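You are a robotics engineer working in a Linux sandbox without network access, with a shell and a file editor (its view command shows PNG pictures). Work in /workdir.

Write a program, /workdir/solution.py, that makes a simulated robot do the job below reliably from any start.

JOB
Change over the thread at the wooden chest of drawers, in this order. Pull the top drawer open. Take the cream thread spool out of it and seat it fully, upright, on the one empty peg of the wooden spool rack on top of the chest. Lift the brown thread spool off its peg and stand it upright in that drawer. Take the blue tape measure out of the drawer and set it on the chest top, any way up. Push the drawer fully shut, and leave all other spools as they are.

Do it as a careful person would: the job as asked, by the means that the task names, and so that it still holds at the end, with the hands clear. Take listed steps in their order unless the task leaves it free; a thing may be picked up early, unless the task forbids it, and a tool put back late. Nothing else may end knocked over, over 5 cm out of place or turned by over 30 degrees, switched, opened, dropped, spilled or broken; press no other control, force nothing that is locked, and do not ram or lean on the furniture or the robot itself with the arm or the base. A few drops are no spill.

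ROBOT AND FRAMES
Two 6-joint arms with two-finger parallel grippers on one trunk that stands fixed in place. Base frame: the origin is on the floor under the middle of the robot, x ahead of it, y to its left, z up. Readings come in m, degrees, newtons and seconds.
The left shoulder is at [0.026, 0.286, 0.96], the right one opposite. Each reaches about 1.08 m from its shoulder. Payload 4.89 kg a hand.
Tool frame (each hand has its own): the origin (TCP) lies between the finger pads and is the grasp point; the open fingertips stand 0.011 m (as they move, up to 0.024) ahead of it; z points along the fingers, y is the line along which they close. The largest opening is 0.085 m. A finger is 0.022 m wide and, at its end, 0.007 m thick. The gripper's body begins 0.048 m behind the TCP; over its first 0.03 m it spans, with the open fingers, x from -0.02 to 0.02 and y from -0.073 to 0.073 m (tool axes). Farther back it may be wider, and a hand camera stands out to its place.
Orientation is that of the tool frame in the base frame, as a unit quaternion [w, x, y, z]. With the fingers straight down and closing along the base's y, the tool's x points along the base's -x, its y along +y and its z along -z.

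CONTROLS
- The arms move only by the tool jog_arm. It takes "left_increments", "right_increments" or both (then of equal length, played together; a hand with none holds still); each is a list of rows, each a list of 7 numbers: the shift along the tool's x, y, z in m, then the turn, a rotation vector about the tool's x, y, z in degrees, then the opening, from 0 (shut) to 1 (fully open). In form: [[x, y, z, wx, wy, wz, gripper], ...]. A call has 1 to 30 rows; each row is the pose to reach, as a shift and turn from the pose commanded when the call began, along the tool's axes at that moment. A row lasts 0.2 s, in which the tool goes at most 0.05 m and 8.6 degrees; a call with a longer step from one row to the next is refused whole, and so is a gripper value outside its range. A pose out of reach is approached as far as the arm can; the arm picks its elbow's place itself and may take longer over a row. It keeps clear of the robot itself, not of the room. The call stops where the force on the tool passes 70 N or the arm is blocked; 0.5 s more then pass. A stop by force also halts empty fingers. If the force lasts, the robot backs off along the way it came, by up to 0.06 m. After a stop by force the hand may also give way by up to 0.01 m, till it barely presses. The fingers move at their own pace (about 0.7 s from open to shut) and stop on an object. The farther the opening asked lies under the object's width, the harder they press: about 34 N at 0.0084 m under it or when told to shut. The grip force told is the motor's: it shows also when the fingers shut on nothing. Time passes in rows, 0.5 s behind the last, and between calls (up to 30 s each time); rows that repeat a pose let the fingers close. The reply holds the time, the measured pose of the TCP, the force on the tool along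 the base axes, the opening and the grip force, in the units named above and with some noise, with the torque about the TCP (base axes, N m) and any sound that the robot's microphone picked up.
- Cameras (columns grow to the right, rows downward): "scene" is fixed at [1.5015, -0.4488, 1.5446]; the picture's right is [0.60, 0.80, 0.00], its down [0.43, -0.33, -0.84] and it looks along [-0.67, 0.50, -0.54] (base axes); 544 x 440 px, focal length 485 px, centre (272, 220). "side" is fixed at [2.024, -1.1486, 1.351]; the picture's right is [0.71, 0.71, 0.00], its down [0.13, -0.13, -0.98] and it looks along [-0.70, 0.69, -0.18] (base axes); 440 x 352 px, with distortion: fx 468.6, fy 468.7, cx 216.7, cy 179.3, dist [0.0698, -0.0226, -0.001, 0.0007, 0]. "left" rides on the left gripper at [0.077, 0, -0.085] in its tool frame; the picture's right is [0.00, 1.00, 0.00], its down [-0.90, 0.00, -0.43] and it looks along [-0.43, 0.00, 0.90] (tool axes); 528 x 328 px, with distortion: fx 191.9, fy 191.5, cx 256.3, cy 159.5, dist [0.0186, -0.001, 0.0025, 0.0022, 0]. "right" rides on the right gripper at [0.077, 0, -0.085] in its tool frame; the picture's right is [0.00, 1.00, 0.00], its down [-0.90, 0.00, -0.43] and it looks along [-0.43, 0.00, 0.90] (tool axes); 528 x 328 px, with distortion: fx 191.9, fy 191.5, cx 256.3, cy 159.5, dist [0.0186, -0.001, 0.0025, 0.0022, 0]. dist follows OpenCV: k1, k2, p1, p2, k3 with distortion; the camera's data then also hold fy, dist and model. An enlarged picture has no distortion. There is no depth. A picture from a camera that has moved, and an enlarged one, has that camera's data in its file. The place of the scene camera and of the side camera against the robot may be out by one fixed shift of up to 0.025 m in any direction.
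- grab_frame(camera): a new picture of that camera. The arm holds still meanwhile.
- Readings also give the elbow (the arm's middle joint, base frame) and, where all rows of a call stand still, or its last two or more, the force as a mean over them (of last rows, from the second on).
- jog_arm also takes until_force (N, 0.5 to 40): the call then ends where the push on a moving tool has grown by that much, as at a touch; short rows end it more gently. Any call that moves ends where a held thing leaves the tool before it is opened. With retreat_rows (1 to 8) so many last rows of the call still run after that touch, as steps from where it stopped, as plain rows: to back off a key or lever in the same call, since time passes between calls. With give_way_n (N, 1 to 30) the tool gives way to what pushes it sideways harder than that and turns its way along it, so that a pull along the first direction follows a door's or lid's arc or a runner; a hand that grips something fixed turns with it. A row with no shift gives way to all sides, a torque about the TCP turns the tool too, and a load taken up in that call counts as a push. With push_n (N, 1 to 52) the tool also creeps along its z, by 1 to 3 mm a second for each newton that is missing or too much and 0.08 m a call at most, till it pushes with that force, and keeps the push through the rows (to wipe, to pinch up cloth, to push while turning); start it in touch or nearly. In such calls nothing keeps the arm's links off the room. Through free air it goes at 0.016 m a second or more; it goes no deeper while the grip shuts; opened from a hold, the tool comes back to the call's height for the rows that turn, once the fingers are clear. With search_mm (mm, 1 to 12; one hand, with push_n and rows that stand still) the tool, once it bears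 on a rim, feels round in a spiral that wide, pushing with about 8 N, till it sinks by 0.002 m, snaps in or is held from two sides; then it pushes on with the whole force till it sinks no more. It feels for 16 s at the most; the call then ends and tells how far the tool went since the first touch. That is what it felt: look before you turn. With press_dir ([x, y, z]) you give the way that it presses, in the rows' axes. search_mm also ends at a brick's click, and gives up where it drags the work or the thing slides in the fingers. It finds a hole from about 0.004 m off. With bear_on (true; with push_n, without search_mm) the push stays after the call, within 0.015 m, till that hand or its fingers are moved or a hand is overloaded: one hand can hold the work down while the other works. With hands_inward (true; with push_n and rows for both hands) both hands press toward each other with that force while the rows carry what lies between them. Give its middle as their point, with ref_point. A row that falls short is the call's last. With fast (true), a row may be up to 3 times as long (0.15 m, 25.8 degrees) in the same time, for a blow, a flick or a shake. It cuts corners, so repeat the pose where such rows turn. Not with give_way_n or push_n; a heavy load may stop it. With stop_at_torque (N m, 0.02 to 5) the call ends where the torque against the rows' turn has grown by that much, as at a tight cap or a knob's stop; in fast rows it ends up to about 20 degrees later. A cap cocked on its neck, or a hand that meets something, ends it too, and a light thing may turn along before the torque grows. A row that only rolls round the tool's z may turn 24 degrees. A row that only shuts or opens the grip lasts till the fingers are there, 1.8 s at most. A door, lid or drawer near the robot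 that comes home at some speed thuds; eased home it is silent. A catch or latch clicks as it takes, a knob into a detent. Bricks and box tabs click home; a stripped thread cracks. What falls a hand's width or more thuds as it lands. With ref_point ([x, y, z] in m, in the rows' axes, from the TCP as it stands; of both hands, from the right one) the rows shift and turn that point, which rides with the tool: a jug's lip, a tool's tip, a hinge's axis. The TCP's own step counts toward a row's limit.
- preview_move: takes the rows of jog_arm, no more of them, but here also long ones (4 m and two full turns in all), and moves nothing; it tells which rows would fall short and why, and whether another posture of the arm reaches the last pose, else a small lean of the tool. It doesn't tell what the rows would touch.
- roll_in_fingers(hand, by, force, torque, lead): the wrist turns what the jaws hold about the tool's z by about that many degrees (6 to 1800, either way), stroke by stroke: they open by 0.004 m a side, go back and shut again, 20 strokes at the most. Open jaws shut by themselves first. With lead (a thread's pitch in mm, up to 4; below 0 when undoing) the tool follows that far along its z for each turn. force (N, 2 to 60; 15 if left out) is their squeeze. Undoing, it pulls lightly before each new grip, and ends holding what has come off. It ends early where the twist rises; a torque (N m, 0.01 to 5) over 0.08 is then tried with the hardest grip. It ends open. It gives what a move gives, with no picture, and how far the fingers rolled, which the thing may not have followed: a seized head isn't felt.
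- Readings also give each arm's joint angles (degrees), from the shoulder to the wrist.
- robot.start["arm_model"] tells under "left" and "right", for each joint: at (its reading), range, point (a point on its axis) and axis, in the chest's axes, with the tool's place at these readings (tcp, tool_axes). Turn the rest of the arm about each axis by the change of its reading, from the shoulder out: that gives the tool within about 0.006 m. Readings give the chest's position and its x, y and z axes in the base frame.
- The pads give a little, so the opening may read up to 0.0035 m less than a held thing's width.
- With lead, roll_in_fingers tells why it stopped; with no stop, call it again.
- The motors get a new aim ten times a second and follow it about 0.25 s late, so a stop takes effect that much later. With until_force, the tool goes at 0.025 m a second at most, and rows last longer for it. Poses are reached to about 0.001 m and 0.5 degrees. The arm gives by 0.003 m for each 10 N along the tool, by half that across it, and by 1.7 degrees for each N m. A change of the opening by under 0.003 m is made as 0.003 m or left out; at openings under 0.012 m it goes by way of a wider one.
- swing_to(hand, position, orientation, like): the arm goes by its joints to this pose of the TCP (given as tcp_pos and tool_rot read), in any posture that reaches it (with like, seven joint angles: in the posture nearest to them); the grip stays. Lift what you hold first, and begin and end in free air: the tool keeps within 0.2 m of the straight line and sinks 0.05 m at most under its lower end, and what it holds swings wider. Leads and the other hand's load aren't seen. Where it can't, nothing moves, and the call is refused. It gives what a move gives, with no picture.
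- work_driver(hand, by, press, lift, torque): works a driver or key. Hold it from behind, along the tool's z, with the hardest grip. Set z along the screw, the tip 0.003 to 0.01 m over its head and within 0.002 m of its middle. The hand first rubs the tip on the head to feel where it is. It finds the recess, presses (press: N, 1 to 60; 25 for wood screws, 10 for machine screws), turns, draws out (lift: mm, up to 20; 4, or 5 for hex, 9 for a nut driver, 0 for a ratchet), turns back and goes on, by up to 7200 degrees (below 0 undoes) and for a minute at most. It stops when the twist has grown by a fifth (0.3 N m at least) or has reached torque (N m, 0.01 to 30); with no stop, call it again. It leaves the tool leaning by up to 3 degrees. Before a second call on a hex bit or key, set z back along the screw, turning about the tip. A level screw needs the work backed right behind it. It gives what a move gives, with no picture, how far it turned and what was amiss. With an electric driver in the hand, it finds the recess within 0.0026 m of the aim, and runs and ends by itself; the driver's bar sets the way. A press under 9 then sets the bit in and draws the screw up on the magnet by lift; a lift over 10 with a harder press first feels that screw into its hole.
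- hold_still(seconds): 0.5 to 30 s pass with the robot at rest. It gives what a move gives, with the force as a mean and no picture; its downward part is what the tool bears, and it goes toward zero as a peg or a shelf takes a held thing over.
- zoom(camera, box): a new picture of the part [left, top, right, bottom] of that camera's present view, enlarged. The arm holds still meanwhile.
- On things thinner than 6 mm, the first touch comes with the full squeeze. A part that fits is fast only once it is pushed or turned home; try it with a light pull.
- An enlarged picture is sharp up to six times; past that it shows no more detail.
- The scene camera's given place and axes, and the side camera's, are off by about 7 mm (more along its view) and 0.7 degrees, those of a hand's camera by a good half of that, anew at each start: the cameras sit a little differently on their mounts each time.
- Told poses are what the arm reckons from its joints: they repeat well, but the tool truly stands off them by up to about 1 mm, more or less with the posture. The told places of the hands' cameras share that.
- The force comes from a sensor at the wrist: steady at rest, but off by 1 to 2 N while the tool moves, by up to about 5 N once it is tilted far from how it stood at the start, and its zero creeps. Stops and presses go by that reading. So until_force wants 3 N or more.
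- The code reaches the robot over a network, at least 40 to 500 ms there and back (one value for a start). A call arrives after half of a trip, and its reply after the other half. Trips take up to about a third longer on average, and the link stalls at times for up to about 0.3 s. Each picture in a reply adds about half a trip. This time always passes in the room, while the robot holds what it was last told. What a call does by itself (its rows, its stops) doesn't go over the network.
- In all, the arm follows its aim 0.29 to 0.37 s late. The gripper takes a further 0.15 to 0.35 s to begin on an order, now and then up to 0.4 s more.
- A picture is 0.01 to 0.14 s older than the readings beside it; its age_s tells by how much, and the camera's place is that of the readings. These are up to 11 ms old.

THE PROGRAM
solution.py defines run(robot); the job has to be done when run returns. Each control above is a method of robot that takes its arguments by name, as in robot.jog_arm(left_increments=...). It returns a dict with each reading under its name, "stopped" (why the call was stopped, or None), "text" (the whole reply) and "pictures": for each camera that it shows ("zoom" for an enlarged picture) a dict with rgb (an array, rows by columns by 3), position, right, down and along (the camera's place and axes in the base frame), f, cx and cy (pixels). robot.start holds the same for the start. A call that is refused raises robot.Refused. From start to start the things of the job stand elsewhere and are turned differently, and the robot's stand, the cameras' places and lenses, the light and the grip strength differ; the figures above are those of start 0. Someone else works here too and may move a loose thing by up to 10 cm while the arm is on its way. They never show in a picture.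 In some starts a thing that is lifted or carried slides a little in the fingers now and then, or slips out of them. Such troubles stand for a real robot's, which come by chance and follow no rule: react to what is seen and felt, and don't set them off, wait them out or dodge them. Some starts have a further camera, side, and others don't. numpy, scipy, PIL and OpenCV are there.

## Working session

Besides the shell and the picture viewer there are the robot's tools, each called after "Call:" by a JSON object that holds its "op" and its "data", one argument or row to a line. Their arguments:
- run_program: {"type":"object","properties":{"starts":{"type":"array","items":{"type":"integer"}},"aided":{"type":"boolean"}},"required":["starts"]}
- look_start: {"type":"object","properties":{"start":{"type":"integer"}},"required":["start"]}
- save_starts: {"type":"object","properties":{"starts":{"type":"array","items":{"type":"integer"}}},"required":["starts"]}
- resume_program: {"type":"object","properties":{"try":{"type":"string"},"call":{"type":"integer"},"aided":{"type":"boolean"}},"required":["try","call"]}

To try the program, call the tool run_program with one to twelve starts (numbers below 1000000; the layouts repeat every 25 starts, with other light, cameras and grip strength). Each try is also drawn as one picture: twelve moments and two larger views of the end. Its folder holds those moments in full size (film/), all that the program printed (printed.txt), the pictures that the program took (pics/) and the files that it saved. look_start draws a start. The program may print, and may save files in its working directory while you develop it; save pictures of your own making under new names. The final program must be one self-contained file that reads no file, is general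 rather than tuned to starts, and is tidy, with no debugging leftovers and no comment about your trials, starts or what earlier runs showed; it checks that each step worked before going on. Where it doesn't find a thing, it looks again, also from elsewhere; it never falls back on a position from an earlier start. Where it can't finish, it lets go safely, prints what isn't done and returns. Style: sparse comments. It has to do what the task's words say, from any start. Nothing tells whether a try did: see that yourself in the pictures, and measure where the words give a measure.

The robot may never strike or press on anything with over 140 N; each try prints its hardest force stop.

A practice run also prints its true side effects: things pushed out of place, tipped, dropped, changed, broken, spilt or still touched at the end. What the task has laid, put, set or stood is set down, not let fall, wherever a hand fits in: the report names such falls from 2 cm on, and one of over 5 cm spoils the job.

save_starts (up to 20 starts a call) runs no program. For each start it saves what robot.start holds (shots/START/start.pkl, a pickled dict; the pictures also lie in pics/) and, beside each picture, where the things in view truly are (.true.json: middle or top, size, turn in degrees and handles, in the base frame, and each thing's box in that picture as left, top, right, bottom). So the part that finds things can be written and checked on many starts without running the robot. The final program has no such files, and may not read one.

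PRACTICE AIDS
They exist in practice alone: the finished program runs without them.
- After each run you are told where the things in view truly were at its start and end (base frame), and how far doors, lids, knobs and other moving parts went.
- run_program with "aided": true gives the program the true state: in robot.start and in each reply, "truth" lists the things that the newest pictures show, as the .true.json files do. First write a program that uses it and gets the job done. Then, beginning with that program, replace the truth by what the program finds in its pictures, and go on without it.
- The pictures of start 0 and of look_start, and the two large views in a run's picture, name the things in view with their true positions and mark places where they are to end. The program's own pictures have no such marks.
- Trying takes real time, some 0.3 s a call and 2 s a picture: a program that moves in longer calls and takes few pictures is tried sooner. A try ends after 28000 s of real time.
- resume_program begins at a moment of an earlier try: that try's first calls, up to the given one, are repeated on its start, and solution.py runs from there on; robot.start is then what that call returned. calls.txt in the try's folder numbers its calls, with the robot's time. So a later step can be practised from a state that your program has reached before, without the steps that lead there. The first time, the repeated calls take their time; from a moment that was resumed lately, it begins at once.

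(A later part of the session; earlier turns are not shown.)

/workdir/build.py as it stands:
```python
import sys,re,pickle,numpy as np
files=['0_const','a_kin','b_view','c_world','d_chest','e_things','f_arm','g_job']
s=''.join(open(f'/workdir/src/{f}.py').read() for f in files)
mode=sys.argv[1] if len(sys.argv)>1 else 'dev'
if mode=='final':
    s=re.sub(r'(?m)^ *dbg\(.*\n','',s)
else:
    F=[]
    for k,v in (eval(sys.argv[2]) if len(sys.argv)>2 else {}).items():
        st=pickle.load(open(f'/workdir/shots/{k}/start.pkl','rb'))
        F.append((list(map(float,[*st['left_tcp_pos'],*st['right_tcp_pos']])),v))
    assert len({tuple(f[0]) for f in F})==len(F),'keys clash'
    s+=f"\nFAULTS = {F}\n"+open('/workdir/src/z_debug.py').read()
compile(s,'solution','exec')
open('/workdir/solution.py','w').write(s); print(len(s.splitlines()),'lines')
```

```bash
cd /workdir && cat src/z_debug.py lib.py lg.sh t17.py && python3 build.py dev && ls runs | tail -20
```

```text
import pickle, time, traceback
np.set_printoptions(precision=4, suppress=True, linewidth=220)
_LOG = open("log.txt", "w"); _VIEWS = []; _JOB = [None]; _T0 = time.time()
def _fmt(a):
    if isinstance(a, Frame): return f"F({a.origin[0]:.4f},{a.origin[1]:.4f},{math.degrees(a.yaw):.2f})"
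    if isinstance(a, Thing): return f"T({a.foot},h{a.size[2]:.4f}" + (f",yaw{math.degrees(a.yaw):.1f}" if a.yaw is not None else "") + (f",c{np.round(a.colour,2)}" if a.colour is not None else "") + ")"
    if isinstance(a, dict) and a and isinstance(next(iter(a.values())), Thing): return "".join(f"\n    {k}: {_fmt(v)}" for k, v in a.items())
    if isinstance(a, list) and a and isinstance(a[0], Thing): return "".join(f"\n    {_fmt(v)}" for v in a)
    if isinstance(a, tuple): return " ".join(map(_fmt, a))
    if isinstance(a, float): return f"{a:.4f}"
    return str(a)
def dbg(*a):
    if a[0] == "view":
        view, arm = a[1:]
        _VIEWS.append(dict(view=view.__dict__, arm=arm.name, pos=arm.pos, rot=arm.rot, gap=arm.gap, truth=arm.link.readings.get("truth"), eye=arm.eye_error, out=_JOB[0].out))
        a = (" view", len(_VIEWS) - 1, round(view.focal[0]))
    r = _JOB[0].link.readings if _JOB[0] else {}
    print(f"[{_N[0]} {r.get('clock', 0):.0f} {time.time() - _T0:.0f}]", *map(_fmt, a), file=_LOG, flush=True)
_N = [0]
_init, _call, _run = Job.__init__, Link.call, run
_FAULTS = []
def _new_init(self, robot):
    _init(self, robot); _JOB[0] = self
    for key, faults in FAULTS:
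        if np.allclose(key, np.r_[robot.start["left_tcp_pos"], robot.start["right_tcp_pos"]], atol=2e-4): _FAULTS.extend(faults)
def _new_call(self, control, **k):
    _N[0] += 1
    return _call(self, control, **k)
_bring, _lower = Handler.bring, Handler.lower
def _what(job):
    t = job.held.thing
    return "tape" if t.colour is None and t.yaw is not None else "cream" if t.colour is not None and t.colour[1] > 0.4 else "brown"
def _new_bring(self, goal):
    if _FAULTS and _FAULTS[0][0] == _what(self):
        _, u, v, z = _FAULTS.pop(0)
        arm = self.arm; spot = self.chest.at(u, v, z); solids = self.solids()
        rot = attitudes(np.radians(np.arange(0, 360, 10)), [self.held.lean]); pos = self.held.standing(spot, rot)
        score = merit(arm.clearance(pos, rot, solids, 0.06)) - arm.effort(pos, rot)
        arm.travel(pos[score.argmax()], rot[score.argmax()], solids)
        arm.line(arm.pos, rotm(arm.rot[:, 1] * 0.3) @ arm.rot)
        was = arm.opening; arm.fingers(self.held.opening); arm.fingers(was)
        dbg("INJECTED drop", spot); raise Trouble("injected drop")
    return _bring(self, goal)
def _new_lower(self, spot, rot, stages):
    if _FAULTS and _FAULTS[0][0] == "peg" and len(stages) > 1:
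        spot = spot + self.chest.axes @ np.array([*_FAULTS.pop(0)[1:], 0]); dbg("INJECTED offset")
    return _lower(self, spot, rot, stages)
Job.__init__, Link.call, Handler.bring, Handler.lower = _new_init, _new_call, _new_bring, _new_lower
def run(robot):
    try:
        _run(robot)
    except Exception:
        print(traceback.format_exc()[-900:]); print(traceback.format_exc(), file=_LOG, flush=True)
    finally:
        pickle.dump(_VIEWS, open("views.pkl", "wb"))
import glob,pickle,json,time
for _f in ('0_const','a_kin','b_view','c_world','d_chest','e_things','f_arm','g_job'):
    try: _s=open(f'/workdir/src/{_f}.py').read()
    except FileNotFoundError: continue
    exec(compile(_s,_f,'exec'))
def dbg(*a): pass
from mont import mont,save
np.set_printoptions(precision=4,suppress=True,linewidth=200)
def truth(s):
    T={}
    for f in glob.glob(f'/workdir/shots/{s}/pics/*.true.json'):
        for t in json.load(open(f))['things']: T[t['name']]=t
    return T
def true_chest(s):
    t=truth(s%25)['notions chest top']; return Frame(*t['top'][:2],math.radians(t['yaw']))
def start(s): return pickle.load(open(f'/workdir/shots/{s}/start.pkl','rb'))
STARTS=sorted(int(d.split('/')[-1]) for d in glob.glob('/workdir/shots/*'))
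def wrap(a): return (a+math.pi)%(2*math.pi)-math.pi

def views(run):
    out=[]
    for d in pickle.load(open(f'/workdir/runs/{run}/views.pkl','rb')):
        v=View.__new__(View); v.tint=np.array([1,.97,.88]); v.corrected=d['eye'] is not None; v.__dict__.update(d['view']); v.info=d; out.append(v)
    return out
class Stub:
    def __init__(s,st): s.start=st
def fake_job(s,out=0.0):
    j=Job(Stub(start(s))); j.chest=true_chest(s); j.rack=Frame(*j.chest.at(-.25,-.085,0)[:2],j.chest.yaw)
    j.racked={k:Thing(j.peg(k)) for k in range(1,10)}; j.out=out; j.arm=j.arms[0]; j.free_peg=0; j.brown_peg=9
    return j
#!/bin/bash
grep -vE " view | route | jog |vantage|tapefit|^    [0-9]:" runs/$1/log.txt | cut -c1-${2:-170}
from lib import *
import lib,sys
s=int(sys.argv[1])
j=fake_job(s,.34)
for a in j.arms: a.eye_error=np.zeros(6)
j.racked[0]=Thing(j.peg(0))
base=[Thing(j.chest.at(u,-.395,FLOOR_Z),(.029,.029,.043)) for u in np.arange(-2,3)*.1]
rng=np.random.default_rng(s)
for k in range(22):
    yaw=rng.uniform(0,math.pi); ext=np.array([abs(math.sin(yaw))*.027+abs(math.cos(yaw))*.0145,abs(math.cos(yaw))*.027+abs(math.sin(yaw))*.0145])
    u,v=rng.uniform(-.4,.05),rng.uniform(-.58,-.12)
    u=np.clip(u,-.348+ext[0],.348); v=np.clip(v,-.527+ext[1],-.165-ext[1])
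    sp=Thing(j.chest.at(u,v,FLOOR_Z),LYING,yaw+j.chest.yaw,BROWN)
    if min(np.linalg.norm(b.foot-sp.foot) for b in base)<.04: continue
    j.loose[FLOOR_Z]=base+[sp]; t=time.time(); res='none'
    try:
        arm,grip,rot,way=j.plan(sp,sp.raising_holds(sp.yaw+HALF_TURNS),j.free_floor); res=f'raise {arm.name} {grip.lean} {way}'
    except OutOfReach:
        try:
            arm,grip,rot,way=j.plan(sp,sp.holds(),j.room_to_raise); res=f'shift {arm.name} {grip.lean} skew{math.degrees(grip.skew):.0f} {way}'
        except OutOfReach:
            try: arm,grip,rot,way=j.plan(sp,sp.holds(),j.free_floor); res=f'ONLYPICK {arm.name} {grip.lean}'
            except OutOfReach: pass
    print(s,f"u{u:.3f} v{v:.3f} yaw{math.degrees(yaw):.0f}",res,f"{time.time()-t:.1f}s")
1591 lines
003_start24
004_start0
004_start1
004_start24
005_start16
006_start24
006_start3
007_start2
009_start3
010_start0
010_start1
010_start5
011_start1
011_start18
011_start2
011_start4
011_start5
011_start8
```

Call:
{"op": "run_program", "data": {
  "starts": [6,7,11,19],
  "aided": true
}}

```text
start 6: the program ran to its end; ended at 336 s after 137 calls; force stops 0; side effects: none; picture: runs/012_start6/film.png
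truly, at the start (base frame, m): top notions chest drawer middle [0.797, 0.051, 0.81], slid to 0.0 (shut 0.0, open 0.343); free peg top [0.904, 0.33, 0.962], turned -135.0 degrees; thread spool middle [1.019, 0.151, 0.989], turned -135.0 degrees; notions chest top top [0.845, 0.004, 0.95], turned -135.0 degrees; measuring jug middle [0.704, -0.138, 1.022], turned -135.0 degrees
truly, at the end (base frame, m): top notions chest drawer middle [0.56, 0.288, 0.81], slid to 0.3354 (shut 0.0, open 0.343); thread spool middle [0.904, 0.33, 0.989], turned -150.0 degrees; free peg top [0.904, 0.33, 0.962], turned -135.0 degrees; thread spool middle [0.619, 0.453, 0.796], turned -19.0 degrees; top notions chest drawer inside top [0.604, 0.245, 0.769], turned -135.0 degrees; tape measure middle [0.829, 0.437, 0.803], turned 149.0 degrees; notions chest top top [0.845, 0.004, 0.95], turned -135.0 degrees; measuring jug middle [0.704, -0.138, 1.022], turned -135.0 degrees
truly, parts that move: top notions chest drawer slides from 0 (shut) to 343 (open) mm: 0 at the start, 0 to 335.4 on the way, 335.4 at the end; second notions chest drawer slides from 0 (shut) to 343 (open) mm: 0 at the start, 0 to 0 on the way, 0 at the end
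lay out tape: it is out of the hands' reach
lay out tape: it is out of the hands' reach
lay out tape: it is no longer where it was
lay out tape: it is out of the hands' reach
lay out tape: it is out of the hands' reach
lay out tape: it is out of the hands' reach
Not done: set the tape measure on the top; shut the drawer

start 7: the program ran to its end; ended at 387 s after 185 calls; force stops 0; side effects: none; picture: runs/012_start7/film.png
truly, at the start (base frame, m): top notions chest drawer middle [0.797, 0.051, 0.81], slid to 0.0 (shut 0.0, open 0.343); free peg top [0.904, 0.33, 0.962], turned -135.0 degrees; thread spool middle [1.019, 0.151, 0.989], turned -135.0 degrees; notions chest top top [0.845, 0.004, 0.95], turned -135.0 degrees; measuring jug middle [0.704, -0.138, 1.022], turned -135.0 degrees
truly, at the end (base frame, m): top notions chest drawer middle [0.56, 0.288, 0.81], slid to 0.3356 (shut 0.0, open 0.343); thread spool middle [0.905, 0.329, 0.989], turned 8.0 degrees; free peg top [0.904, 0.33, 0.962], turned -135.0 degrees; thread spool middle [0.58, 0.186, 0.796], turned 173.0 degrees; top notions chest drawer inside top [0.603, 0.245, 0.769], turned -135.0 degrees; tape measure middle [0.713, 0.554, 0.803], turned 77.0 degrees; notions chest top top [0.845, 0.004, 0.95], turned -135.0 degrees; measuring jug middle [0.704, -0.138, 1.022], turned -135.0 degrees
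truly, parts that move: top notions chest drawer slides from 0 (shut) to 343 (open) mm: 0 at the start, 0 to 335.6 on the way, 335.6 at the end; second notions chest drawer slides from 0 (shut) to 343 (open) mm: 0 at the start, 0 to 0 on the way, 0 at the end
stow brown: the left arm was stopped: stopped in row 10 (left hand): the held thing left the tool; the commanded pose is now the measured one
lay out tape: the hand met something on its way down
lay out tape: it is no longer where it was
lay out tape: the hand met something on its way down
lay out tape: it is out of the hands' reach
lay out tape: the tape measure was not found
lay out tape: the hand met something on its way down
Not done: set the tape measure on the top; shut the drawer

start 11: the program ran to its end; ended at 625 s after 224 calls; force stops 0; side effects: none; picture: runs/012_start11/film.png
truly, at the start (base frame, m): top notions chest drawer middle [1.0, 0.228, 0.81], slid to 0.0 (shut 0.0, open 0.343); free peg top [0.727, 0.106, 0.962], turned 0.0 degrees; thread spool middle [0.773, 0.314, 0.989], turned 0.0 degrees; notions chest top top [1.0, 0.295, 0.95], turned 0.0 degrees; thread spool middle [0.727, 0.158, 0.989], turned 0.0 degrees; thread spool middle [0.727, 0.21, 0.989], turned 0.0 degrees; thread spool middle [0.727, 0.262, 0.989], turned 0.0 degrees; thread spool middle [0.727, 0.314, 0.989], turned 0.0 degrees; thread spool middle [0.773, 0.158, 0.989], turned 0.0 degrees; thread spool middle [0.773, 0.21, 0.989], turned 0.0 degrees; thread spool middle [0.773, 0.106, 0.989], turned 0.0 degrees; spool rack middle [0.75, 0.21, 0.975], turned 0.0 degrees; thread spool middle [0.773, 0.262, 0.989], turned 0.0 degrees
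truly, at the end (base frame, m): top notions chest drawer middle [1.0, 0.228, 0.81], slid to -0.0 (shut 0.0, open 0.343); thread spool middle [0.726, 0.105, 0.989], turned -71.0 degrees; free peg top [0.727, 0.106, 0.962], turned 0.0 degrees; thread spool middle [0.699, 0.175, 0.796], turned -115.0 degrees; tape measure middle [0.86, 0.13, 0.983], turned -120.0 degrees; notions chest top top [1.0, 0.295, 0.95], turned 0.0 degrees; thread spool middle [0.727, 0.158, 0.989], turned 0.0 degrees; thread spool middle [0.727, 0.21, 0.989], turned 0.0 degrees; thread spool middle [0.727, 0.262, 0.989], turned 0.0 degrees; thread spool middle [0.727, 0.314, 0.989], turned 0.0 degrees; thread spool middle [0.773, 0.158, 0.989], turned 0.0 degrees; thread spool middle [0.773, 0.21, 0.989], turned 0.0 degrees; spool rack middle [0.75, 0.21, 0.975], turned 0.0 degrees; thread spool middle [0.773, 0.106, 0.989], turned 0.0 degrees; thread spool middle [0.773, 0.262, 0.989], turned 0.0 degrees
truly, parts that move: top notions chest drawer slides from 0 (shut) to 343 (open) mm: 0 at the start, 0 to 337.9 on the way, -0 at the end; second notions chest drawer slides from 0 (shut) to 343 (open) mm: 0 at the start, 0 to 0 on the way, 0 at the end
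seat cream: the spool is not down on its peg
seat cream: the rack is not as it was
seat cream: the rack is not as it was
Done.

start 19: the program ran to its end; ended at 392 s after 165 calls; force stops 0; side effects: spool brown tipped; picture: runs/012_start19/film.png
truly, at the start (base frame, m): top notions chest drawer middle [0.9, 0.228, 0.81], slid to 0.0 (shut 0.0, open 0.343); free peg top [0.627, 0.106, 0.962], turned 0.0 degrees; thread spool middle [0.673, 0.314, 0.989], turned 0.0 degrees; notions chest top top [0.9, 0.295, 0.95], turned 0.0 degrees; thread spool middle [0.627, 0.21, 0.989], turned 0.0 degrees; thread spool middle [0.627, 0.262, 0.989], turned 0.0 degrees; thread spool middle [0.627, 0.158, 0.989], turned 0.0 degrees; thread spool middle [0.627, 0.314, 0.989], turned 0.0 degrees; thread spool middle [0.673, 0.21, 0.989], turned 0.0 degrees; thread spool middle [0.673, 0.262, 0.989], turned 0.0 degrees; thread spool middle [0.673, 0.106, 0.989], turned 0.0 degrees; thread spool middle [0.673, 0.158, 0.989], turned 0.0 degrees; spool rack middle [0.65, 0.21, 0.975], turned 0.0 degrees
truly, at the end (base frame, m): top notions chest drawer middle [0.9, 0.228, 0.81], slid to 0.0 (shut 0.0, open 0.343); thread spool middle [0.626, 0.104, 0.989], turned -167.0 degrees; free peg top [0.626, 0.105, 0.962], turned -1.0 degrees; thread spool middle [0.603, 0.333, 0.796], turned 98.0 degrees; tape measure middle [0.742, 0.137, 0.983], turned -180.0 degrees; notions chest top top [0.9, 0.295, 0.95], turned 0.0 degrees; thread spool middle [0.627, 0.209, 0.989], turned -1.0 degrees; thread spool middle [0.628, 0.261, 0.989], turned -1.0 degrees; thread spool middle [0.626, 0.157, 0.989], turned -1.0 degrees; thread spool middle [0.628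, 0.313, 0.989], turned -1.0 degrees; thread spool middle [0.672, 0.105, 0.989], turned -1.0 degrees; thread spool middle [0.673, 0.209, 0.989], turned -1.0 degrees; thread spool middle [0.674, 0.261, 0.989], turned -1.0 degrees; thread spool middle [0.672, 0.157, 0.989], turned -1.0 degrees; spool rack middle [0.65, 0.209, 0.975], turned -1.0 degrees
truly, parts that move: top notions chest drawer slides from 0 (shut) to 343 (open) mm: 0 at the start, 0 to 338.2 on the way, 0 at the end; second notions chest drawer slides from 0 (shut) to 343 (open) mm: 0 at the start, 0 to 0 on the way, 0 at the end
seat cream: the spool was not found
stow brown: the left arm was stopped: stopped in row 7 (left hand): the held thing left the tool; the commanded pose is now the measured one
stow brown: it is no longer where it was
Done.
```

```bash
cd /workdir && ./lg.sh 012_start6 220 | tail -60
```

```text
[51 148 311] rack F(0.9605,0.2411,225.11) [0.794  0.7497 0.6733] 
[51 148 312] seated 1.0161 
    T([0.9024 0.3304 0.962 ],h0.0543,c[0.53 0.48 0.37])
[51 148 314] plan -8.3540 left 35 [-0.0115  0.      0.0284] [-0.4389  0.3693 -0.8192] False
[56 167 345] again T([1.018  0.1514 0.962 ],h0.0540,c[0.31 0.21 0.14]) T([1.0185 0.1509 0.962 ],h0.0540,c[0.31 0.21 0.14])
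[59 173 356] gripped 0.0288 [ 1.  -0.7 -1.5] [0.0001 0.0004 0.0001]
[60 175 362] bring [-0.16   -0.4758  0.769 ] 1.9591 [ 0.1485 -0.554  -0.8192]
[65 190 394] lowered [ 0.0001 -0.0002  0.0001] [-1.3  1.2  2.1]
[68 194 403] placed T([0.6187 0.4533 0.769 ],h0.0540,c[0.31 0.21 0.14]) T([0.618  0.4542 0.769 ],h0.0540,c[0.31 0.21 0.14])
[68 194 405] TROUBLE it is out of the hands' reach
[74 210 433] rack F(0.9608,0.2410,225.20) [0.8182 0.7728 0.6955] 
[82 217 458] survey 
    T([0.7087 0.4222 0.769 ],h0.0442,c[0.57 0.3  0.19])
    T([0.6383 0.3515 0.769 ],h0.0439,c[0.37 0.33 0.42])
    T([0.5675 0.2808 0.769 ],h0.0438,c[0.68 0.57 0.3 ])
    T([0.4971 0.21   0.769 ],h0.0442,c[0.25 0.4  0.4 ])
    T([0.4265 0.1393 0.769 ],h0.0441,c[0.63 0.41 0.46])
    T([0.8287 0.4384 0.769 ],h0.0670,yaw148.4)
[82 217 461] TROUBLE it is out of the hands' reach
[88 245 508] rack F(0.9613,0.2402,225.22) [0.8279 0.7843 0.7029] 
[96 256 534] survey 
    T([0.6177 0.4534 0.769 ],h0.0559,c[0.34 0.26 0.21])
    T([0.7085 0.4219 0.769 ],h0.0443,c[0.59 0.36 0.23])
    T([0.6382 0.3511 0.769 ],h0.0449,c[0.28 0.2  0.38])
    T([0.4976 0.21   0.769 ],h0.0458,c[0.2  0.37 0.38])
    T([0.5678 0.2807 0.769 ],h0.0455,c[0.66 0.57 0.25])
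    T([0.4271 0.1394 0.769 ],h0.0460,c[0.64 0.4  0.46])
    T([0.8316 0.4409 0.769 ],h0.0320,yaw75.5)
[96 256 536] plan -0.5539 left 20 [-0.0005  0.      0.0179] [-0.2948 -0.1733 -0.9397] False
[99 266 551] again T([0.8316 0.4409 0.769 ],h0.0320,yaw75.5) T([0.8271 0.4359 0.769 ],h0.0670,yaw148.5)
[99 266 551] TROUBLE it is no longer where it was
[106 286 585] rack F(0.9608,0.2411,225.11) [0.7843 0.7439 0.6733] 
[114 294 609] survey 
    T([0.6206 0.4578 0.769 ],h0.0485,c[0.29 0.2  0.13])
    T([0.7094 0.4229 0.769 ],h0.0420,c[0.63 0.34 0.17])
    T([0.638  0.3516 0.769 ],h0.0430,c[0.31 0.22 0.41])
    T([0.5675 0.2807 0.769 ],h0.0428,c[0.65 0.56 0.24])
    T([0.4968 0.2098 0.769 ],h0.0432,c[0.37 0.43 0.43])
    T([0.4262 0.139  0.769 ],h0.0440,c[0.61 0.44 0.49])
    T([0.8289 0.4377 0.769 ],h0.0670,yaw148.5)
[114 294 611] TROUBLE it is out of the hands' reach
[117 302 626] rack F(0.9608,0.2411,225.14) [0.8424 0.8016 0.7177] 
[125 309 649] survey 
    T([0.7083 0.4217 0.769 ],h0.0455,c[0.63 0.36 0.2 ])
    T([0.638  0.3512 0.769 ],h0.0449,c[0.39 0.34 0.44])
    T([0.5677 0.2807 0.769 ],h0.0450,c[0.63 0.55 0.36])
    T([0.4977 0.2103 0.769 ],h0.0461,c[0.25 0.39 0.39])
    T([0.4277 0.1398 0.769 ],h0.0464,c[0.66 0.41 0.47])
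    T([0.8287 0.4385 0.769 ],h0.0670,yaw147.8)
[125 309 651] TROUBLE it is out of the hands' reach
[128 317 666] rack F(0.9604,0.2410,225.12) [0.7795 0.7382 0.6659] 
[136 326 689] survey 
    T([0.617  0.4531 0.769 ],h0.0485,c[0.3  0.21 0.14])
    T([0.7089 0.4222 0.769 ],h0.0443,c[0.62 0.35 0.19])
    T([0.6385 0.3513 0.769 ],h0.0442,c[0.35 0.3  0.42])
    T([0.5679 0.2806 0.769 ],h0.0445,c[0.63 0.55 0.24])
    T([0.4976 0.21   0.769 ],h0.0448,c[0.22 0.37 0.37])
    T([0.4272 0.1393 0.769 ],h0.0450,c[0.64 0.4  0.47])
    T([0.8291 0.4385 0.769 ],h0.0670,yaw150.1)
[136 326 690] TROUBLE it is out of the hands' reach
```

View /workdir/runs/012_start6/film.png

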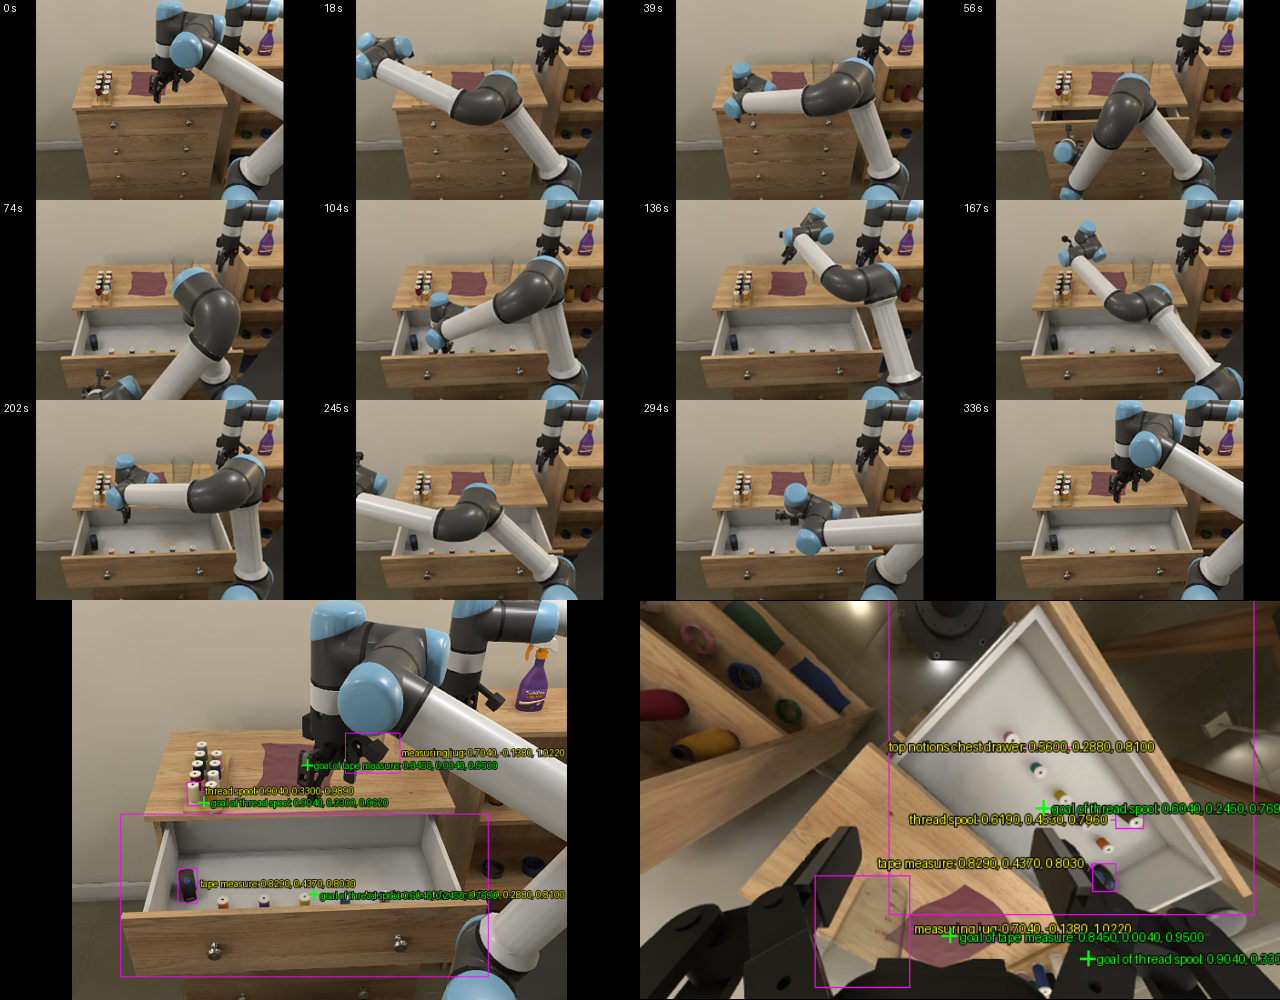

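```bash
cd /workdir && ./lg.sh 012_start7 200 | tail -82 | grep -v "h0.04"
```

```text
[51 128 282] again T([1.0191 0.1501 0.962 ],h0.0540,c[0.27 0.19 0.12]) T([1.0209 0.1507 0.962 ],h0.0540,c[0.27 0.19 0.12])
[54 134 293] gripped 0.0292 [-0.6 -1.   0.9] [-0.0002  0.0003  0.0007]
[55 136 299] bring [-0.16   -0.4758  0.769 ] 1.9960 [ 0.1485 -0.554  -0.8192]
[57 143 315] TROUBLE the left arm was stopped: stopped in row 10 (left hand): the held thing left the tool; the commanded pose is now the measured one
[62 152 334] rack F(0.9617,0.2400,225.03) [0.7214 0.7439 0.7029] 
[70 158 357] survey 
    T([0.7118 0.5505 0.769 ],h0.0670,yaw79.6)
[70 158 359] lyingfit 0.3573 [0.7457 0.3371 6.5348] [0.4552 0.4572 0.3966 0.3271]
[70 158 360] plan -8.4177 left 55 [-0.0057  0.      0.0215] [ 0.2915  0.494  -0.8192] False
[74 175 388] lyingfit 0.3991 [0.746  0.3385 0.2637] [0.3788 0.4271 0.4143 0.4654]
[74 175 388] again T([0.7457 0.3371 0.769 ],h0.0290,yaw374.4,c[0.31 0.19 0.12]) T([0.746  0.3385 0.769 ],h0.0290,yaw15.1,c[0.31 0.19 0.12])
[78 182 403] gripped 0.0272 [2.2 0.7 0.7] [-0.0004 -0.0007  0.0002]
[79 185 410] bring [ 0.06   -0.3158  0.769 ] 1.5297 [ 0.7912  0.212  -0.5736]
[83 197 439] lowered [ 0.0006 -0.0001 -0.0003] [2.7 1.8 2.1]
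[86 201 449] placed T([0.5784 0.1837 0.769 ],h0.0540,c[0.31 0.19 0.12]) T([0.5799 0.1851 0.769 ],h0.0540,c[0.31 0.19 0.12])
[86 201 451] plan -1.7465 left 35 [-0.01    0.      0.0243] [-0.4721 -0.3257 -0.8192] False
[90 213 471] again T([0.7118 0.5505 0.769 ],h0.0670,yaw79.6) T([0.7141 0.5537 0.769 ],h0.0670,yaw77.0)
[93 217 481] TROUBLE the hand met something on its way down
[100 235 514] rack F(0.9619,0.2398,225.06) [0.7601 0.7728 0.7325] 
[108 242 532] survey 
    T([0.5796 0.1851 0.769 ],h0.0536,c[0.3  0.21 0.14])
    T([0.7158 0.5498 0.769 ],h0.0670,yaw70.3)
[108 242 535] plan -7.2377 left 35 [-0.01    0.      0.0243] [-0.5184 -0.2454 -0.8192] False
[112 258 560] again T([0.7158 0.5498 0.769 ],h0.0670,yaw70.3) T([0.7005 0.5564 0.769 ],h0.0320,yaw78.8)
[112 258 560] TROUBLE it is no longer where it was
[118 278 591] rack F(0.9615,0.2395,225.03) [0.7601 0.7728 0.7251] 
[126 287 619] survey 
    T([0.58   0.1852 0.769 ],h0.0553,c[0.29 0.2  0.15])
    T([0.7115 0.5515 0.769 ],h0.0670,yaw79.1)
[126 287 622] plan -3.3683 left 35 [-0.01    0.      0.0243] [-0.4749 -0.3216 -0.8192] False
[129 298 638] again T([0.7115 0.5515 0.769 ],h0.0670,yaw79.1) T([0.7138 0.5536 0.769 ],h0.0670,yaw76.9)
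[132 302 647] TROUBLE the hand met something on its way down
[138 317 675] rack F(0.9615,0.2400,225.07) [0.7746 0.7958 0.7473] 
[146 324 695] survey 
    T([0.5799 0.185  0.769 ],h0.0542,c[0.28 0.21 0.16])
    T([0.7151 0.5475 0.769 ],h0.0670,yaw64.8)
[146 324 697] TROUBLE it is out of the hands' reach
[149 332 712] rack F(0.9613,0.2400,225.05) [0.794  0.8189 0.7695] 
[157 338 732] survey 
    T([0.5796 0.1853 0.769 ],h0.0541,c[0.3  0.22 0.17])
[165 347 756] survey 
[165 347 756] TROUBLE the tape measure was not found
[168 352 766] rack F(0.9613,0.2399,225.05) [0.7698 0.7958 0.7547] 
[176 360 787] survey 
    T([0.5797 0.1853 0.769 ],h0.0546,c[0.31 0.22 0.15])
    T([0.7134 0.5513 0.769 ],h0.0670,yaw76.0)
[176 360 789] plan -4.2349 left 35 [-0.01    0.      0.0243] [-0.4916 -0.2954 -0.8192] False
[180 376 813] again T([0.7134 0.5513 0.769 ],h0.0670,yaw76.0) T([0.7138 0.5537 0.769 ],h0.0670,yaw76.9)
[183 380 820] TROUBLE the hand met something on its way down
```

View /workdir/runs/012_start7/film.png

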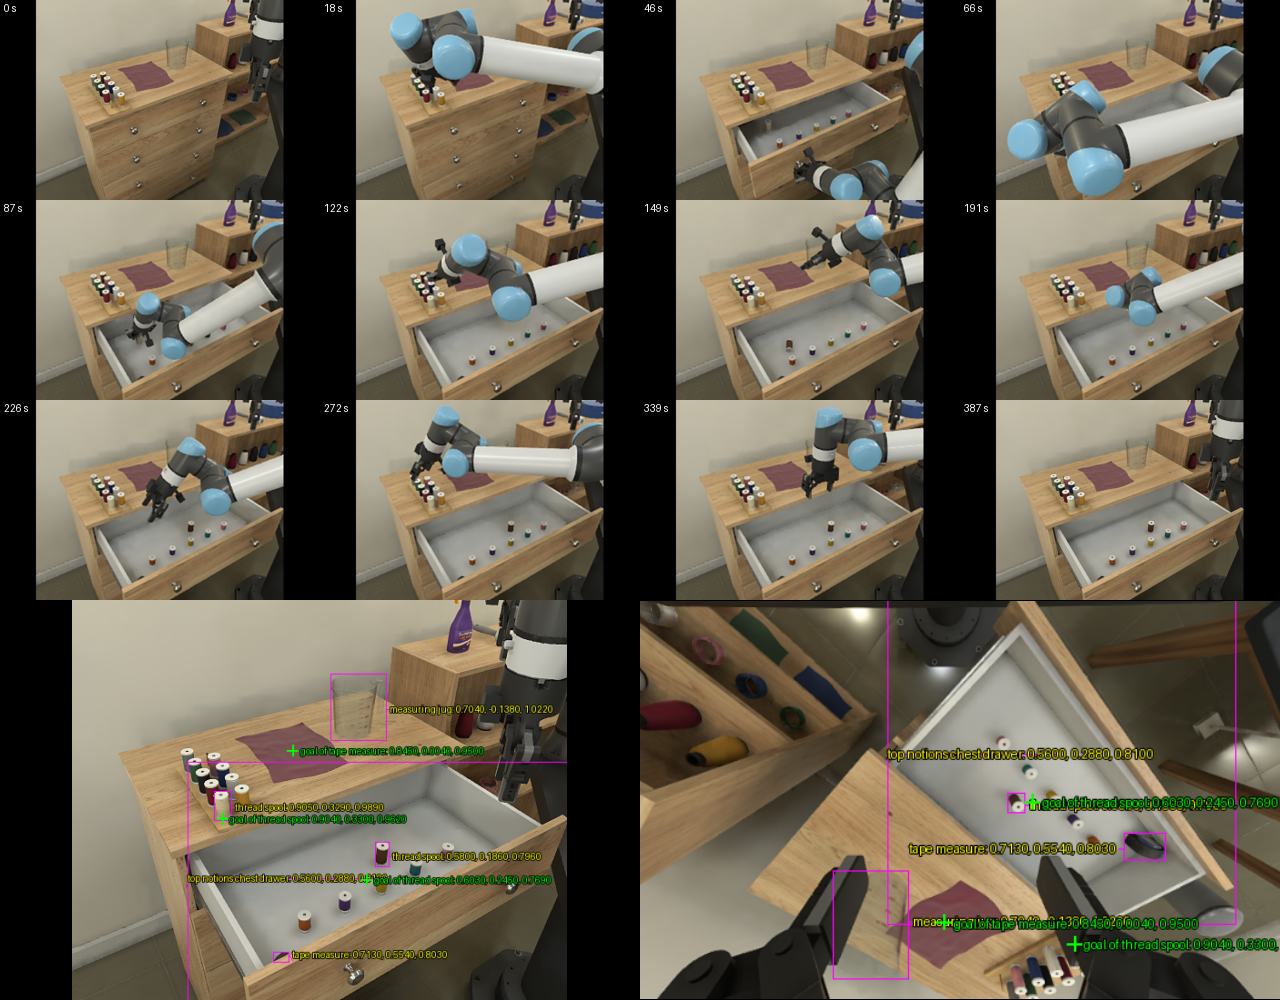

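```bash
cd /workdir && grep -nE "^\[(8[7-9]|9[0-5]|12[89]|13[0-3]|18[0-4]) " runs/012_start7/log.txt | cut -c1-330; grep -E "^ *(9[0-4])\b" runs/012_start7/calls.txt | cut -c1-600
```

```text
195:[87 205 456]  jog left 1 [0.5845 0.196  0.9389] [2.5 2.2 1.1] 0.0467 {} None
196:[87 205 456]  route left 1 [0.0449 0.0185]
197:[88 209 463]  jog left 15 [0.6381 0.3482 0.8774] [0.7 0.7 0.2] 0.0467 {} None
198:[89 213 469]  jog left 15 [0.7108 0.545  0.9537] [-3.5 -0.4  0.5] 0.0467 {} None
199:[90 213 471]  view 29 578
200:[90 213 471] tapefit [np.float64(0.39), np.float64(0.39), np.float64(0.23), np.float64(0.22)] T([0.7141 0.5537 0.769 ],h0.0670,yaw77.0)
201:[90 213 471] again T([0.7118 0.5505 0.769 ],h0.0670,yaw79.6) T([0.7141 0.5537 0.769 ],h0.0670,yaw77.0)
202:[91 213 473]  view 30 310
203:[92 216 478]  jog left 7 [0.7124 0.5477 0.8714] [-3.3  0.1  0.7] 0.0467 {} None
204:[93 217 481]  jog left 11 [0.7127 0.5473 0.8701] [-2.8 -1.3  0.6] 0.0467 {'until_force': 4} stopped in row 4 (left hand): the force on the tool changed by as much as was asked; the commanded pose now lies on the row's line, as far along as the tool got
205:[93 217 481] TROUBLE the hand met something on its way down
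206:[94 219 485]  jog left 8 [0.7124 0.5494 0.9529] [-3.2 -0.8  0.3] 0.0467 {} None
207:[94 219 485] vantage left [-0.0424 -0.2928  1.262 ] 6.4532
208:[95 221 487]  jog left 1 [0.7124 0.5494 0.953 ] [-3.3 -0.9  0.5] 0.0848 {} None
209:[95 221 487]  route left 1 [0.0147 0.0368]
301:[128 298 636]  jog left 12 [0.7106 0.5458 0.9532] [-3.4 -0.8  0.8] 0.0467 {} None
302:[129 298 637]  view 48 570
303:[129 298 638] tapefit [np.float64(0.39), np.float64(0.39), np.float64(0.23), np.float64(0.22)] T([0.7138 0.5536 0.769 ],h0.0670,yaw76.9)
304:[129 298 638] again T([0.7115 0.5515 0.769 ],h0.0670,yaw79.1) T([0.7138 0.5536 0.769 ],h0.0670,yaw76.9)
305:[130 298 640]  view 49 306
306:[131 301 644]  jog left 7 [0.7126 0.5471 0.8723] [-3.4 -0.5  0.5] 0.0467 {} None
307:[132 302 647]  jog left 11 [0.7129 0.547  0.8688] [-3.1 -0.7  0.9] 0.0467 {'until_force': 4} stopped in row 4 (left hand): the force on the tool changed by as much as was asked; the commanded pose now lies on the row's line, as far along as the tool got
308:[132 302 647] TROUBLE the hand met something on its way down
309:[133 305 651]  jog left 8 [0.7123 0.5484 0.9534] [-3.  -0.9  0.2] 0.0467 {} None
310:[133 305 651] vantage left [-0.042  -0.2926  1.262 ] 6.5378
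445:[180 376 812]  view 80 559
446:[180 376 813] tapefit [np.float64(0.38), np.float64(0.38), np.float64(0.22), np.float64(0.31)] T([0.7138 0.5537 0.769 ],h0.0670,yaw76.9)
447:[180 376 813] again T([0.7134 0.5513 0.769 ],h0.0670,yaw76.0) T([0.7138 0.5537 0.769 ],h0.0670,yaw76.9)
448:[181 376 815]  view 81 301
449:[182 379 818]  jog left 7 [0.7119 0.5473 0.8714] [-3.1 -1.1  0.5] 0.0467 {} None
450:[183 380 820]  jog left 11 [0.7122 0.5469 0.8702] [-3.5 -1.9  1.3] 0.0467 {'until_force': 4} stopped in row 3 (left hand): the force on the tool changed by as much as was asked; the commanded pose now lies on the row's line, as far along as the tool got
451:[183 380 820] TROUBLE the hand met something on its way down
452:[184 382 824]  jog left 8 [0.7126 0.5492 0.9536] [-3.1 -0.9  0.1] 0.0467 {} None
453:[184 382 824]  route left 1 [0.019  0.0485]
90 212.7 s zoom
91 213.3 s zoom
92 215.7 s jog_arm
93 217.0 s jog_arm
94 219.4 s jog_arm
```

```bash
cd /workdir && ./lg.sh 012_start11 200 | grep -v "h0.04" | head -80
```

```text
[1 0 12] rough F(0.9933,0.2653,0.00) F(0.7440,0.1865,-0.19)
[4 14 32] overview F(0.9938,0.2903,-1.00) F(0.7459,0.2063,-0.35)
[9 32 60] calibrated left None
[13 48 86] calibrated left [-0.0014 -0.0018  0.004   0.0042 -0.0053 -0.0037]
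[13 48 87] rack F(0.7493,0.2087,-0.05) [0.9538 0.9285 0.8583] 
[13 48 87] chest F(0.9995,0.2931,0.03) [78, 215]
[13 48 87] knob [   -inf    -inf -2.8947    -inf] right -1 [ 0.      0.9397 -0.342 ]
[18 66 110] knob offset 0.0036
[23 91 174] slid 0.3397
[30 107 210] calibrated right None
[32 111 221] calibrated right [-0.0035  0.0011 -0.0048 -0.0055  0.0003  0.0046]
[32 111 221] rack F(0.7488,0.2104,0.28) [0.8618 0.842  0.7695] 
[40 120 250] survey 
    T([ 0.8271 -0.1806  0.769 ],h0.0536,c[0.53 0.48 0.37])
    T([ 0.8907 -0.1777  0.769 ],h0.0670,yaw104.2)
[40 120 256] plan -10.4211 right -20 [0.0068 0.     0.0308] [ 0.2619 -0.22   -0.9397] False
[43 138 282] again T([ 0.8271 -0.1806  0.769 ],h0.0540,c[0.75 0.69 0.55]) T([ 0.8266 -0.181   0.769 ],h0.0540,c[0.75 0.69 0.55])
[47 146 298] gripped 0.0284 [-0.7 -1.   0.9] [ 0.0007 -0.0001  0.0002]
[48 149 304] bring [-0.2732 -0.1866  0.962 ] -4.5035 [ 0.2802  0.1962 -0.9397]
[50 154 317] rack again F(0.7488,0.2104,0.28) F(0.7496,0.2093,0.30) [5 1 2 3 4]
[53 164 337] lowered [ 0.0006 -0.0001 -0.0001] [-0.2 -0.2  1.7]
[59 176 364] rack F(0.7493,0.2103,0.32) [0.8618 0.8449 0.7769] 
[59 176 364] seated 1.0105 
[59 176 364] TROUBLE the spool is not down on its peg
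[61 176 371] rack F(0.7492,0.2103,0.31) [0.9005 0.8795 0.8139] 
[61 176 384] plan -8.9567 left 5 [-0.0012  0.      0.0189] [-0.0714  0.05   -0.9962] False
[65 204 420] again T([0.7277 0.1064 0.962 ],h0.0540,c[0.8  0.74 0.61]) T([0.7275 0.1064 0.962 ],h0.0540,c[0.8  0.74 0.61])
[68 212 432] gripped 0.0284 [ 0.1 -0.1  0.7] [-0.0001 -0.0003 -0.0004]
[69 215 439] bring [-0.2728 -0.1867  0.962 ] -3.8360 [-0.0714  0.05   -0.9962]
[70 215 442] rack again F(0.7492,0.2103,0.31) F(0.7499,0.2104,-0.03) [-1  1  6  2  7  3  8]
[70 215 442] TROUBLE the rack is not as it was
[76 230 480] rack F(0.7492,0.2088,-0.02) [0.9102 0.8737 0.7991] 
[84 240 517] survey 
    T([ 0.8892 -0.1808  0.769 ],h0.0670,yaw103.8)
[84 240 518] bring [-0.34  -0.125  0.95 ] 5.9101 [-0.0842 -0.0226 -0.9962]
[87 256 544] lowered [0.0003 0.0002 0.0007] [0.4 0.4 1.1]
[90 261 553] placed T([0.6595 0.1679 0.95  ],h0.0540,c[0.8  0.74 0.61]) T([0.6595 0.1688 0.95  ],h0.0540,c[0.8  0.74 0.61])
[95 272 576] rack F(0.7494,0.2087,-0.03) [0.9053 0.8766 0.8065] 
[104 290 617] survey 
    T([ 0.8923 -0.1781  0.769 ],h0.0670,yaw108.2)
[104 290 619] lyingfit -0.0101 [ 0.8267 -0.0923  0.6929] [0.0683 0.0124 0.0019 0.0149]
[114 314 667] survey 
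    T([1.238  0.1582 0.95  ],h0.0505,c[0.98 0.97 0.97])
[114 314 679] plan -6.5028 left 0 [0.    0.    0.019] [ 0.  0. -1.] False
[117 335 708] again T([0.6602 0.1661 0.95  ],h0.0540,c[0.75 0.69 0.55]) T([0.6597 0.1673 0.95  ],h0.0540,c[0.75 0.69 0.55])
[120 343 720] gripped 0.0288 [0.2 0.3 0.2] [-0.0004 -0.0001  0.0004]
[121 345 726] bring [-0.2733 -0.1883  0.962 ] -3.8650 [ 0.  0. -1.]
[123 348 735] rack again F(0.7494,0.2087,-0.03) F(0.7496,0.2090,-0.06) [-1  5  1  6  2]
[123 348 735] TROUBLE the rack is not as it was
[127 353 752] rack F(0.7494,0.2088,-0.05) [0.8763 0.842  0.7769] 
[136 372 805] survey 
    T([ 0.8898 -0.1806  0.769 ],h0.0670,yaw102.2)
[136 372 805] bring [-0.35  -0.115  0.95 ] 5.5796 [ 0.  0. -1.]
[139 386 829] lowered [0.0003 0.     0.0002] [0.3 0.4 0.9]
[142 390 838] placed T([0.6495 0.1779 0.95  ],h0.0540,c[0.75 0.69 0.55]) T([0.6495 0.1769 0.95  ],h0.0540,c[0.75 0.69 0.55])
[146 395 852] rack F(0.7488,0.2088,-0.01) [0.8618 0.8247 0.7547] 
[155 414 894] survey 
    T([ 0.8907 -0.1774  0.769 ],h0.0670,yaw105.4)
[155 414 895] lyingfit -0.0305 [ 0.784  -0.0885  2.7286] [0.0231 0.0113 0.0044 0.0172]
[164 435 940] survey 
    T([0.6488 0.1773 0.95  ],h0.0527,c[0.69 0.63 0.5 ])
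[164 435 957] plan -6.6745 left 0 [0.    0.    0.019] [ 0.  0. -1.] False
[167 459 991] again T([0.6488 0.1773 0.95  ],h0.0540,c[0.75 0.69 0.55]) T([0.6498 0.1772 0.95  ],h0.0540,c[0.75 0.69 0.55])
[170 466 1004] gripped 0.0284 [-0.6  0.3  0.8] [0.0005 0.0004 0.0002]
[171 469 1008] bring [-0.2738 -0.1882  0.962 ] -3.9780 [ 0.  0. -1.]
[173 472 1016] rack again F(0.7488,0.2088,-0.01) F(0.7487,0.2091,-0.04) [5 6 7 8 9]
[176 481 1030] lowered [0.0004 0.0001 0.0002] [0.  0.2 1.3]
[182 490 1051] rack F(0.7487,0.2085,-0.07) [0.8569 0.8247 0.7473] 
[182 490 1051] seated 1.0106 
[182 490 1056] plan -6.2336 left 5 [-0.0017  0.      0.0319] [ 0.0714 -0.05   -0.9962] False
[185 502 1069] again T([0.7718 0.3125 0.962 ],h0.0540,c[0.29 0.2  0.14]) T([0.7717 0.3129 0.962 ],h0.0540,c[0.29 0.2  0.14])
[188 510 1077] gripped 0.0288 [-0.9  0.3  1.1] [0.0004 0.0008 0.0003]
[189 512 1082] bring [-0.3    -0.4558  0.769 ] -0.5775 [-0.0755 -0.0436 -0.9962]
[193 524 1106] lowered [-0.0002  0.0003  0.0004] [ 0.8  0.8 -0.3]
[196 529 1114] placed T([ 0.6997 -0.1629  0.769 ],h0.0540,c[0.29 0.2  0.14]) T([ 0.6978 -0.1625  0.769 ],h0.0540,c[0.29 0.2  0.14])
[196 529 1117] plan -0.1865 right 35 [-0.0032  0.      0.0045] [ 0.1517 -0.5532 -0.8192] False
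[200 544 1138] again T([ 0.8907 -0.1774  0.769 ],h0.0670,yaw105.4) T([ 0.8908 -0.1782  0.769 ],h0.0670,yaw104.1)
[204 555 1154] gripped 0.0320 [-1.1 -0.6  2.9] [ 0.0006 -0.0003  0.0005]
[205 558 1162] bring [-0.14  -0.165  0.95 ] 4.6180 [ 0.2868  0.4967 -0.8192]
[209 574 1192] lowered [0.0001 0.0002 0.    ] [ 0.1  0.6 -1.2]
```

```bash
cd /workdir && ./lg.sh 012_start19 200 | grep -v "h0.04[0-6]" | head -80
```

```text
[1 0 10] rough F(0.9138,0.2977,0.00) F(0.6586,0.2081,0.08)
[4 12 28] overview F(0.8888,0.2973,1.00) F(0.6506,0.2103,0.05)
[9 24 49] calibrated left None
[10 24 53] calibrated left [ 0.0001 -0.0009  0.0038  0.0008 -0.0049 -0.0006]
[10 24 54] rack F(0.6504,0.2071,0.12) [0.9053 0.8535 0.7695] 
[10 24 54] chest F(0.9008,0.2932,0.45) [95, 173]
[10 24 54] knob [   -inf    -inf -2.8947    -inf] right -1 [-0.      0.9397 -0.342 ]
[14 36 73] knob offset -0.0028
[19 59 124] slid 0.3396
[26 72 153] calibrated right None
[28 76 163] calibrated right [ 0.0001 -0.0042  0.0038  0.0067  0.0003  0.0036]
[28 76 163] rack F(0.6493,0.2090,0.07) [0.8957 0.7958 0.6733] 
[36 83 189] survey 
    T([ 0.7353 -0.1851  0.769 ],h0.0670,yaw76.4)
[36 83 190] lyingfit -0.0030 [ 0.8257 -0.1881  2.1366] [0.0128 0.02   0.0113 0.0529]
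[46 104 235] survey 
    T([1.1218 0.1405 0.95  ],h0.0485,c[0.99 1.   0.99])
    T([1.1223 0.1601 0.95  ],h0.0485,c[1.04 1.06 1.04])
[46 104 237] lyingfit 0.0464 [0.6625 0.1341 0.967 ] [0.0145 0.017  0.005  0.    ]
[46 104 237] TROUBLE the spool was not found
[51 118 266] rack F(0.6506,0.2071,0.12) [0.8569 0.8016 0.7177] 
[60 130 297] survey 
    T([ 0.807  -0.1956  0.769 ],h0.0549,c[0.43 0.4  0.32])
    T([ 0.7367 -0.1879  0.769 ],h0.0670,yaw80.3)
[60 130 302] plan -11.3663 right -25 [0.0085 0.     0.0301] [-0.2142 -0.3643 -0.9063] False
[63 143 322] again T([ 0.807  -0.1956  0.769 ],h0.0540,c[0.75 0.69 0.55]) T([ 0.8073 -0.1957  0.769 ],h0.0540,c[0.75 0.69 0.55])
[67 149 336] gripped 0.0272 [-1.9 -0.5 -0.1] [ 0.0005 -0.     -0.0006]
[68 152 343] bring [-0.2745 -0.188   0.962 ] -5.0029 [ 0.3462  0.2424 -0.9063]
[71 160 366] rack again F(0.6506,0.2071,0.12) F(0.6483,0.2088,0.19) [1 2 3 8 4 9]
[74 168 390] lowered [-0.0003 -0.0001 -0.0013] [0.6 2.1 0.9]
[81 181 417] rack F(0.6481,0.2089,-0.15) [0.8763 0.767  0.6363] 
[81 181 417] seated 1.0260 
    T([0.6253 0.1013 0.962 ],h0.0612,c[0.77 0.71 0.58])
[81 181 423] plan -6.5353 left 5 [-0.0012  0.      0.0189] [-0.0718 -0.0494 -0.9962] False
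[85 196 447] again T([0.6715 0.3127 0.962 ],h0.0540,c[0.25 0.15 0.09]) T([0.6746 0.3108 0.962 ],h0.0540,c[0.25 0.15 0.09])
[88 202 459] gripped 0.0284 [-0.1  0.3  0.3] [-0.     -0.      0.0002]
[89 204 465] bring [-0.24   -0.4558  0.769 ] -1.6253 [-0.0755 -0.0436 -0.9962]
[92 213 488] TROUBLE the left arm was stopped: stopped in row 7 (left hand): the held thing left the tool; the commanded pose is now the measured one
[99 229 522] rack F(0.6491,0.2076,-0.61) [0.9247 0.8189 0.6955] 
[107 236 544] survey 
[107 236 546] lyingfit 0.1922 [ 0.6807 -0.1832  0.9627] [0.2919 0.1466 0.052  0.35  ]
[107 236 564] plan -11.1465 right -15 [0.     0.     0.0165] [-0.1495 -0.2113 -0.9659] False
[110 261 600] lyingfit 0.3550 [ 0.6725 -0.184   0.5423] [0.4812 0.412  0.4021 0.4496]
[110 261 600] again T([ 0.6807 -0.1832  0.769 ],h0.0290,yaw55.2,c[0.31 0.19 0.12]) T([ 0.6725 -0.184   0.769 ],h0.0290,yaw31.1,c[0.31 0.19 0.12])
[110 261 600] TROUBLE it is no longer where it was
[115 270 622] rack F(0.6493,0.2080,-0.57) [0.9053 0.8016 0.6733] 
[123 278 647] survey 
    T([ 0.7367 -0.188   0.769 ],h0.0670,yaw80.4)
[123 278 649] lyingfit 0.4155 [ 0.6738 -0.1844  0.5602] [0.4025 0.4508 0.403  0.4219]
[123 278 650] plan -8.5237 right 60 [-0.0061  0.      0.021 ] [ 0.2623 -0.4257 -0.866 ] False
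[126 289 667] lyingfit 0.4259 [ 0.673  -0.182   0.5678] [0.3725 0.4069 0.4639 0.461 ]
[126 289 667] again T([ 0.6738 -0.1844  0.769 ],h0.0290,yaw32.1,c[0.31 0.19 0.12]) T([ 0.673 -0.182  0.769],h0.0290,yaw32.5,c[0.31 0.19 0.12])
[130 296 682] gripped 0.0268 [-1.4  0.  -0.1] [ 0.0001  0.0003 -0.0004]
[131 299 689] bring [-0.3    -0.2958  0.769 ] 1.5423 [-0.8365  0.2241 -0.5   ]
[135 309 715] lowered [ 0.0001 -0.0003  0.0038] [-0.9  1.4  0.1]
[138 313 724] placed T([ 0.6031 -0.0049  0.769 ],h0.0540,c[0.31 0.19 0.12]) T([ 0.602  -0.0051  0.769 ],h0.0540,c[0.31 0.19 0.12])
[138 313 727] plan -1.0401 right -15 [0.0014 0.     0.0053] [-0.0452 -0.2548 -0.9659] False
[141 323 744] again T([ 0.7367 -0.188   0.769 ],h0.0670,yaw80.4) T([ 0.7356 -0.1882  0.769 ],h0.0670,yaw78.3)
[145 331 761] gripped 0.0320 [-0.1  0.8  0.9] [-0.0002 -0.      0.0004]
[146 334 769] bring [-0.16  -0.155  0.95 ] 5.3823 [ 0.2588 -0.     -0.9659]
[149 343 790] lowered [ 0.0004 -0.0006 -0.0001] [-0.8  0.8 -1.2]
[152 347 798] placed T([0.742 0.137 0.95 ],h0.0670,yaw-179.6) T([0.7419 0.1365 0.95  ],h0.0670,yaw-0.3)
[152 347 799] knob [   -inf    -inf -2.5947    -inf] right -1 [-0.      0.9397 -0.342 ]
[156 357 817] knob offset -0.0059
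[162 384 881] slid -0.0017
```

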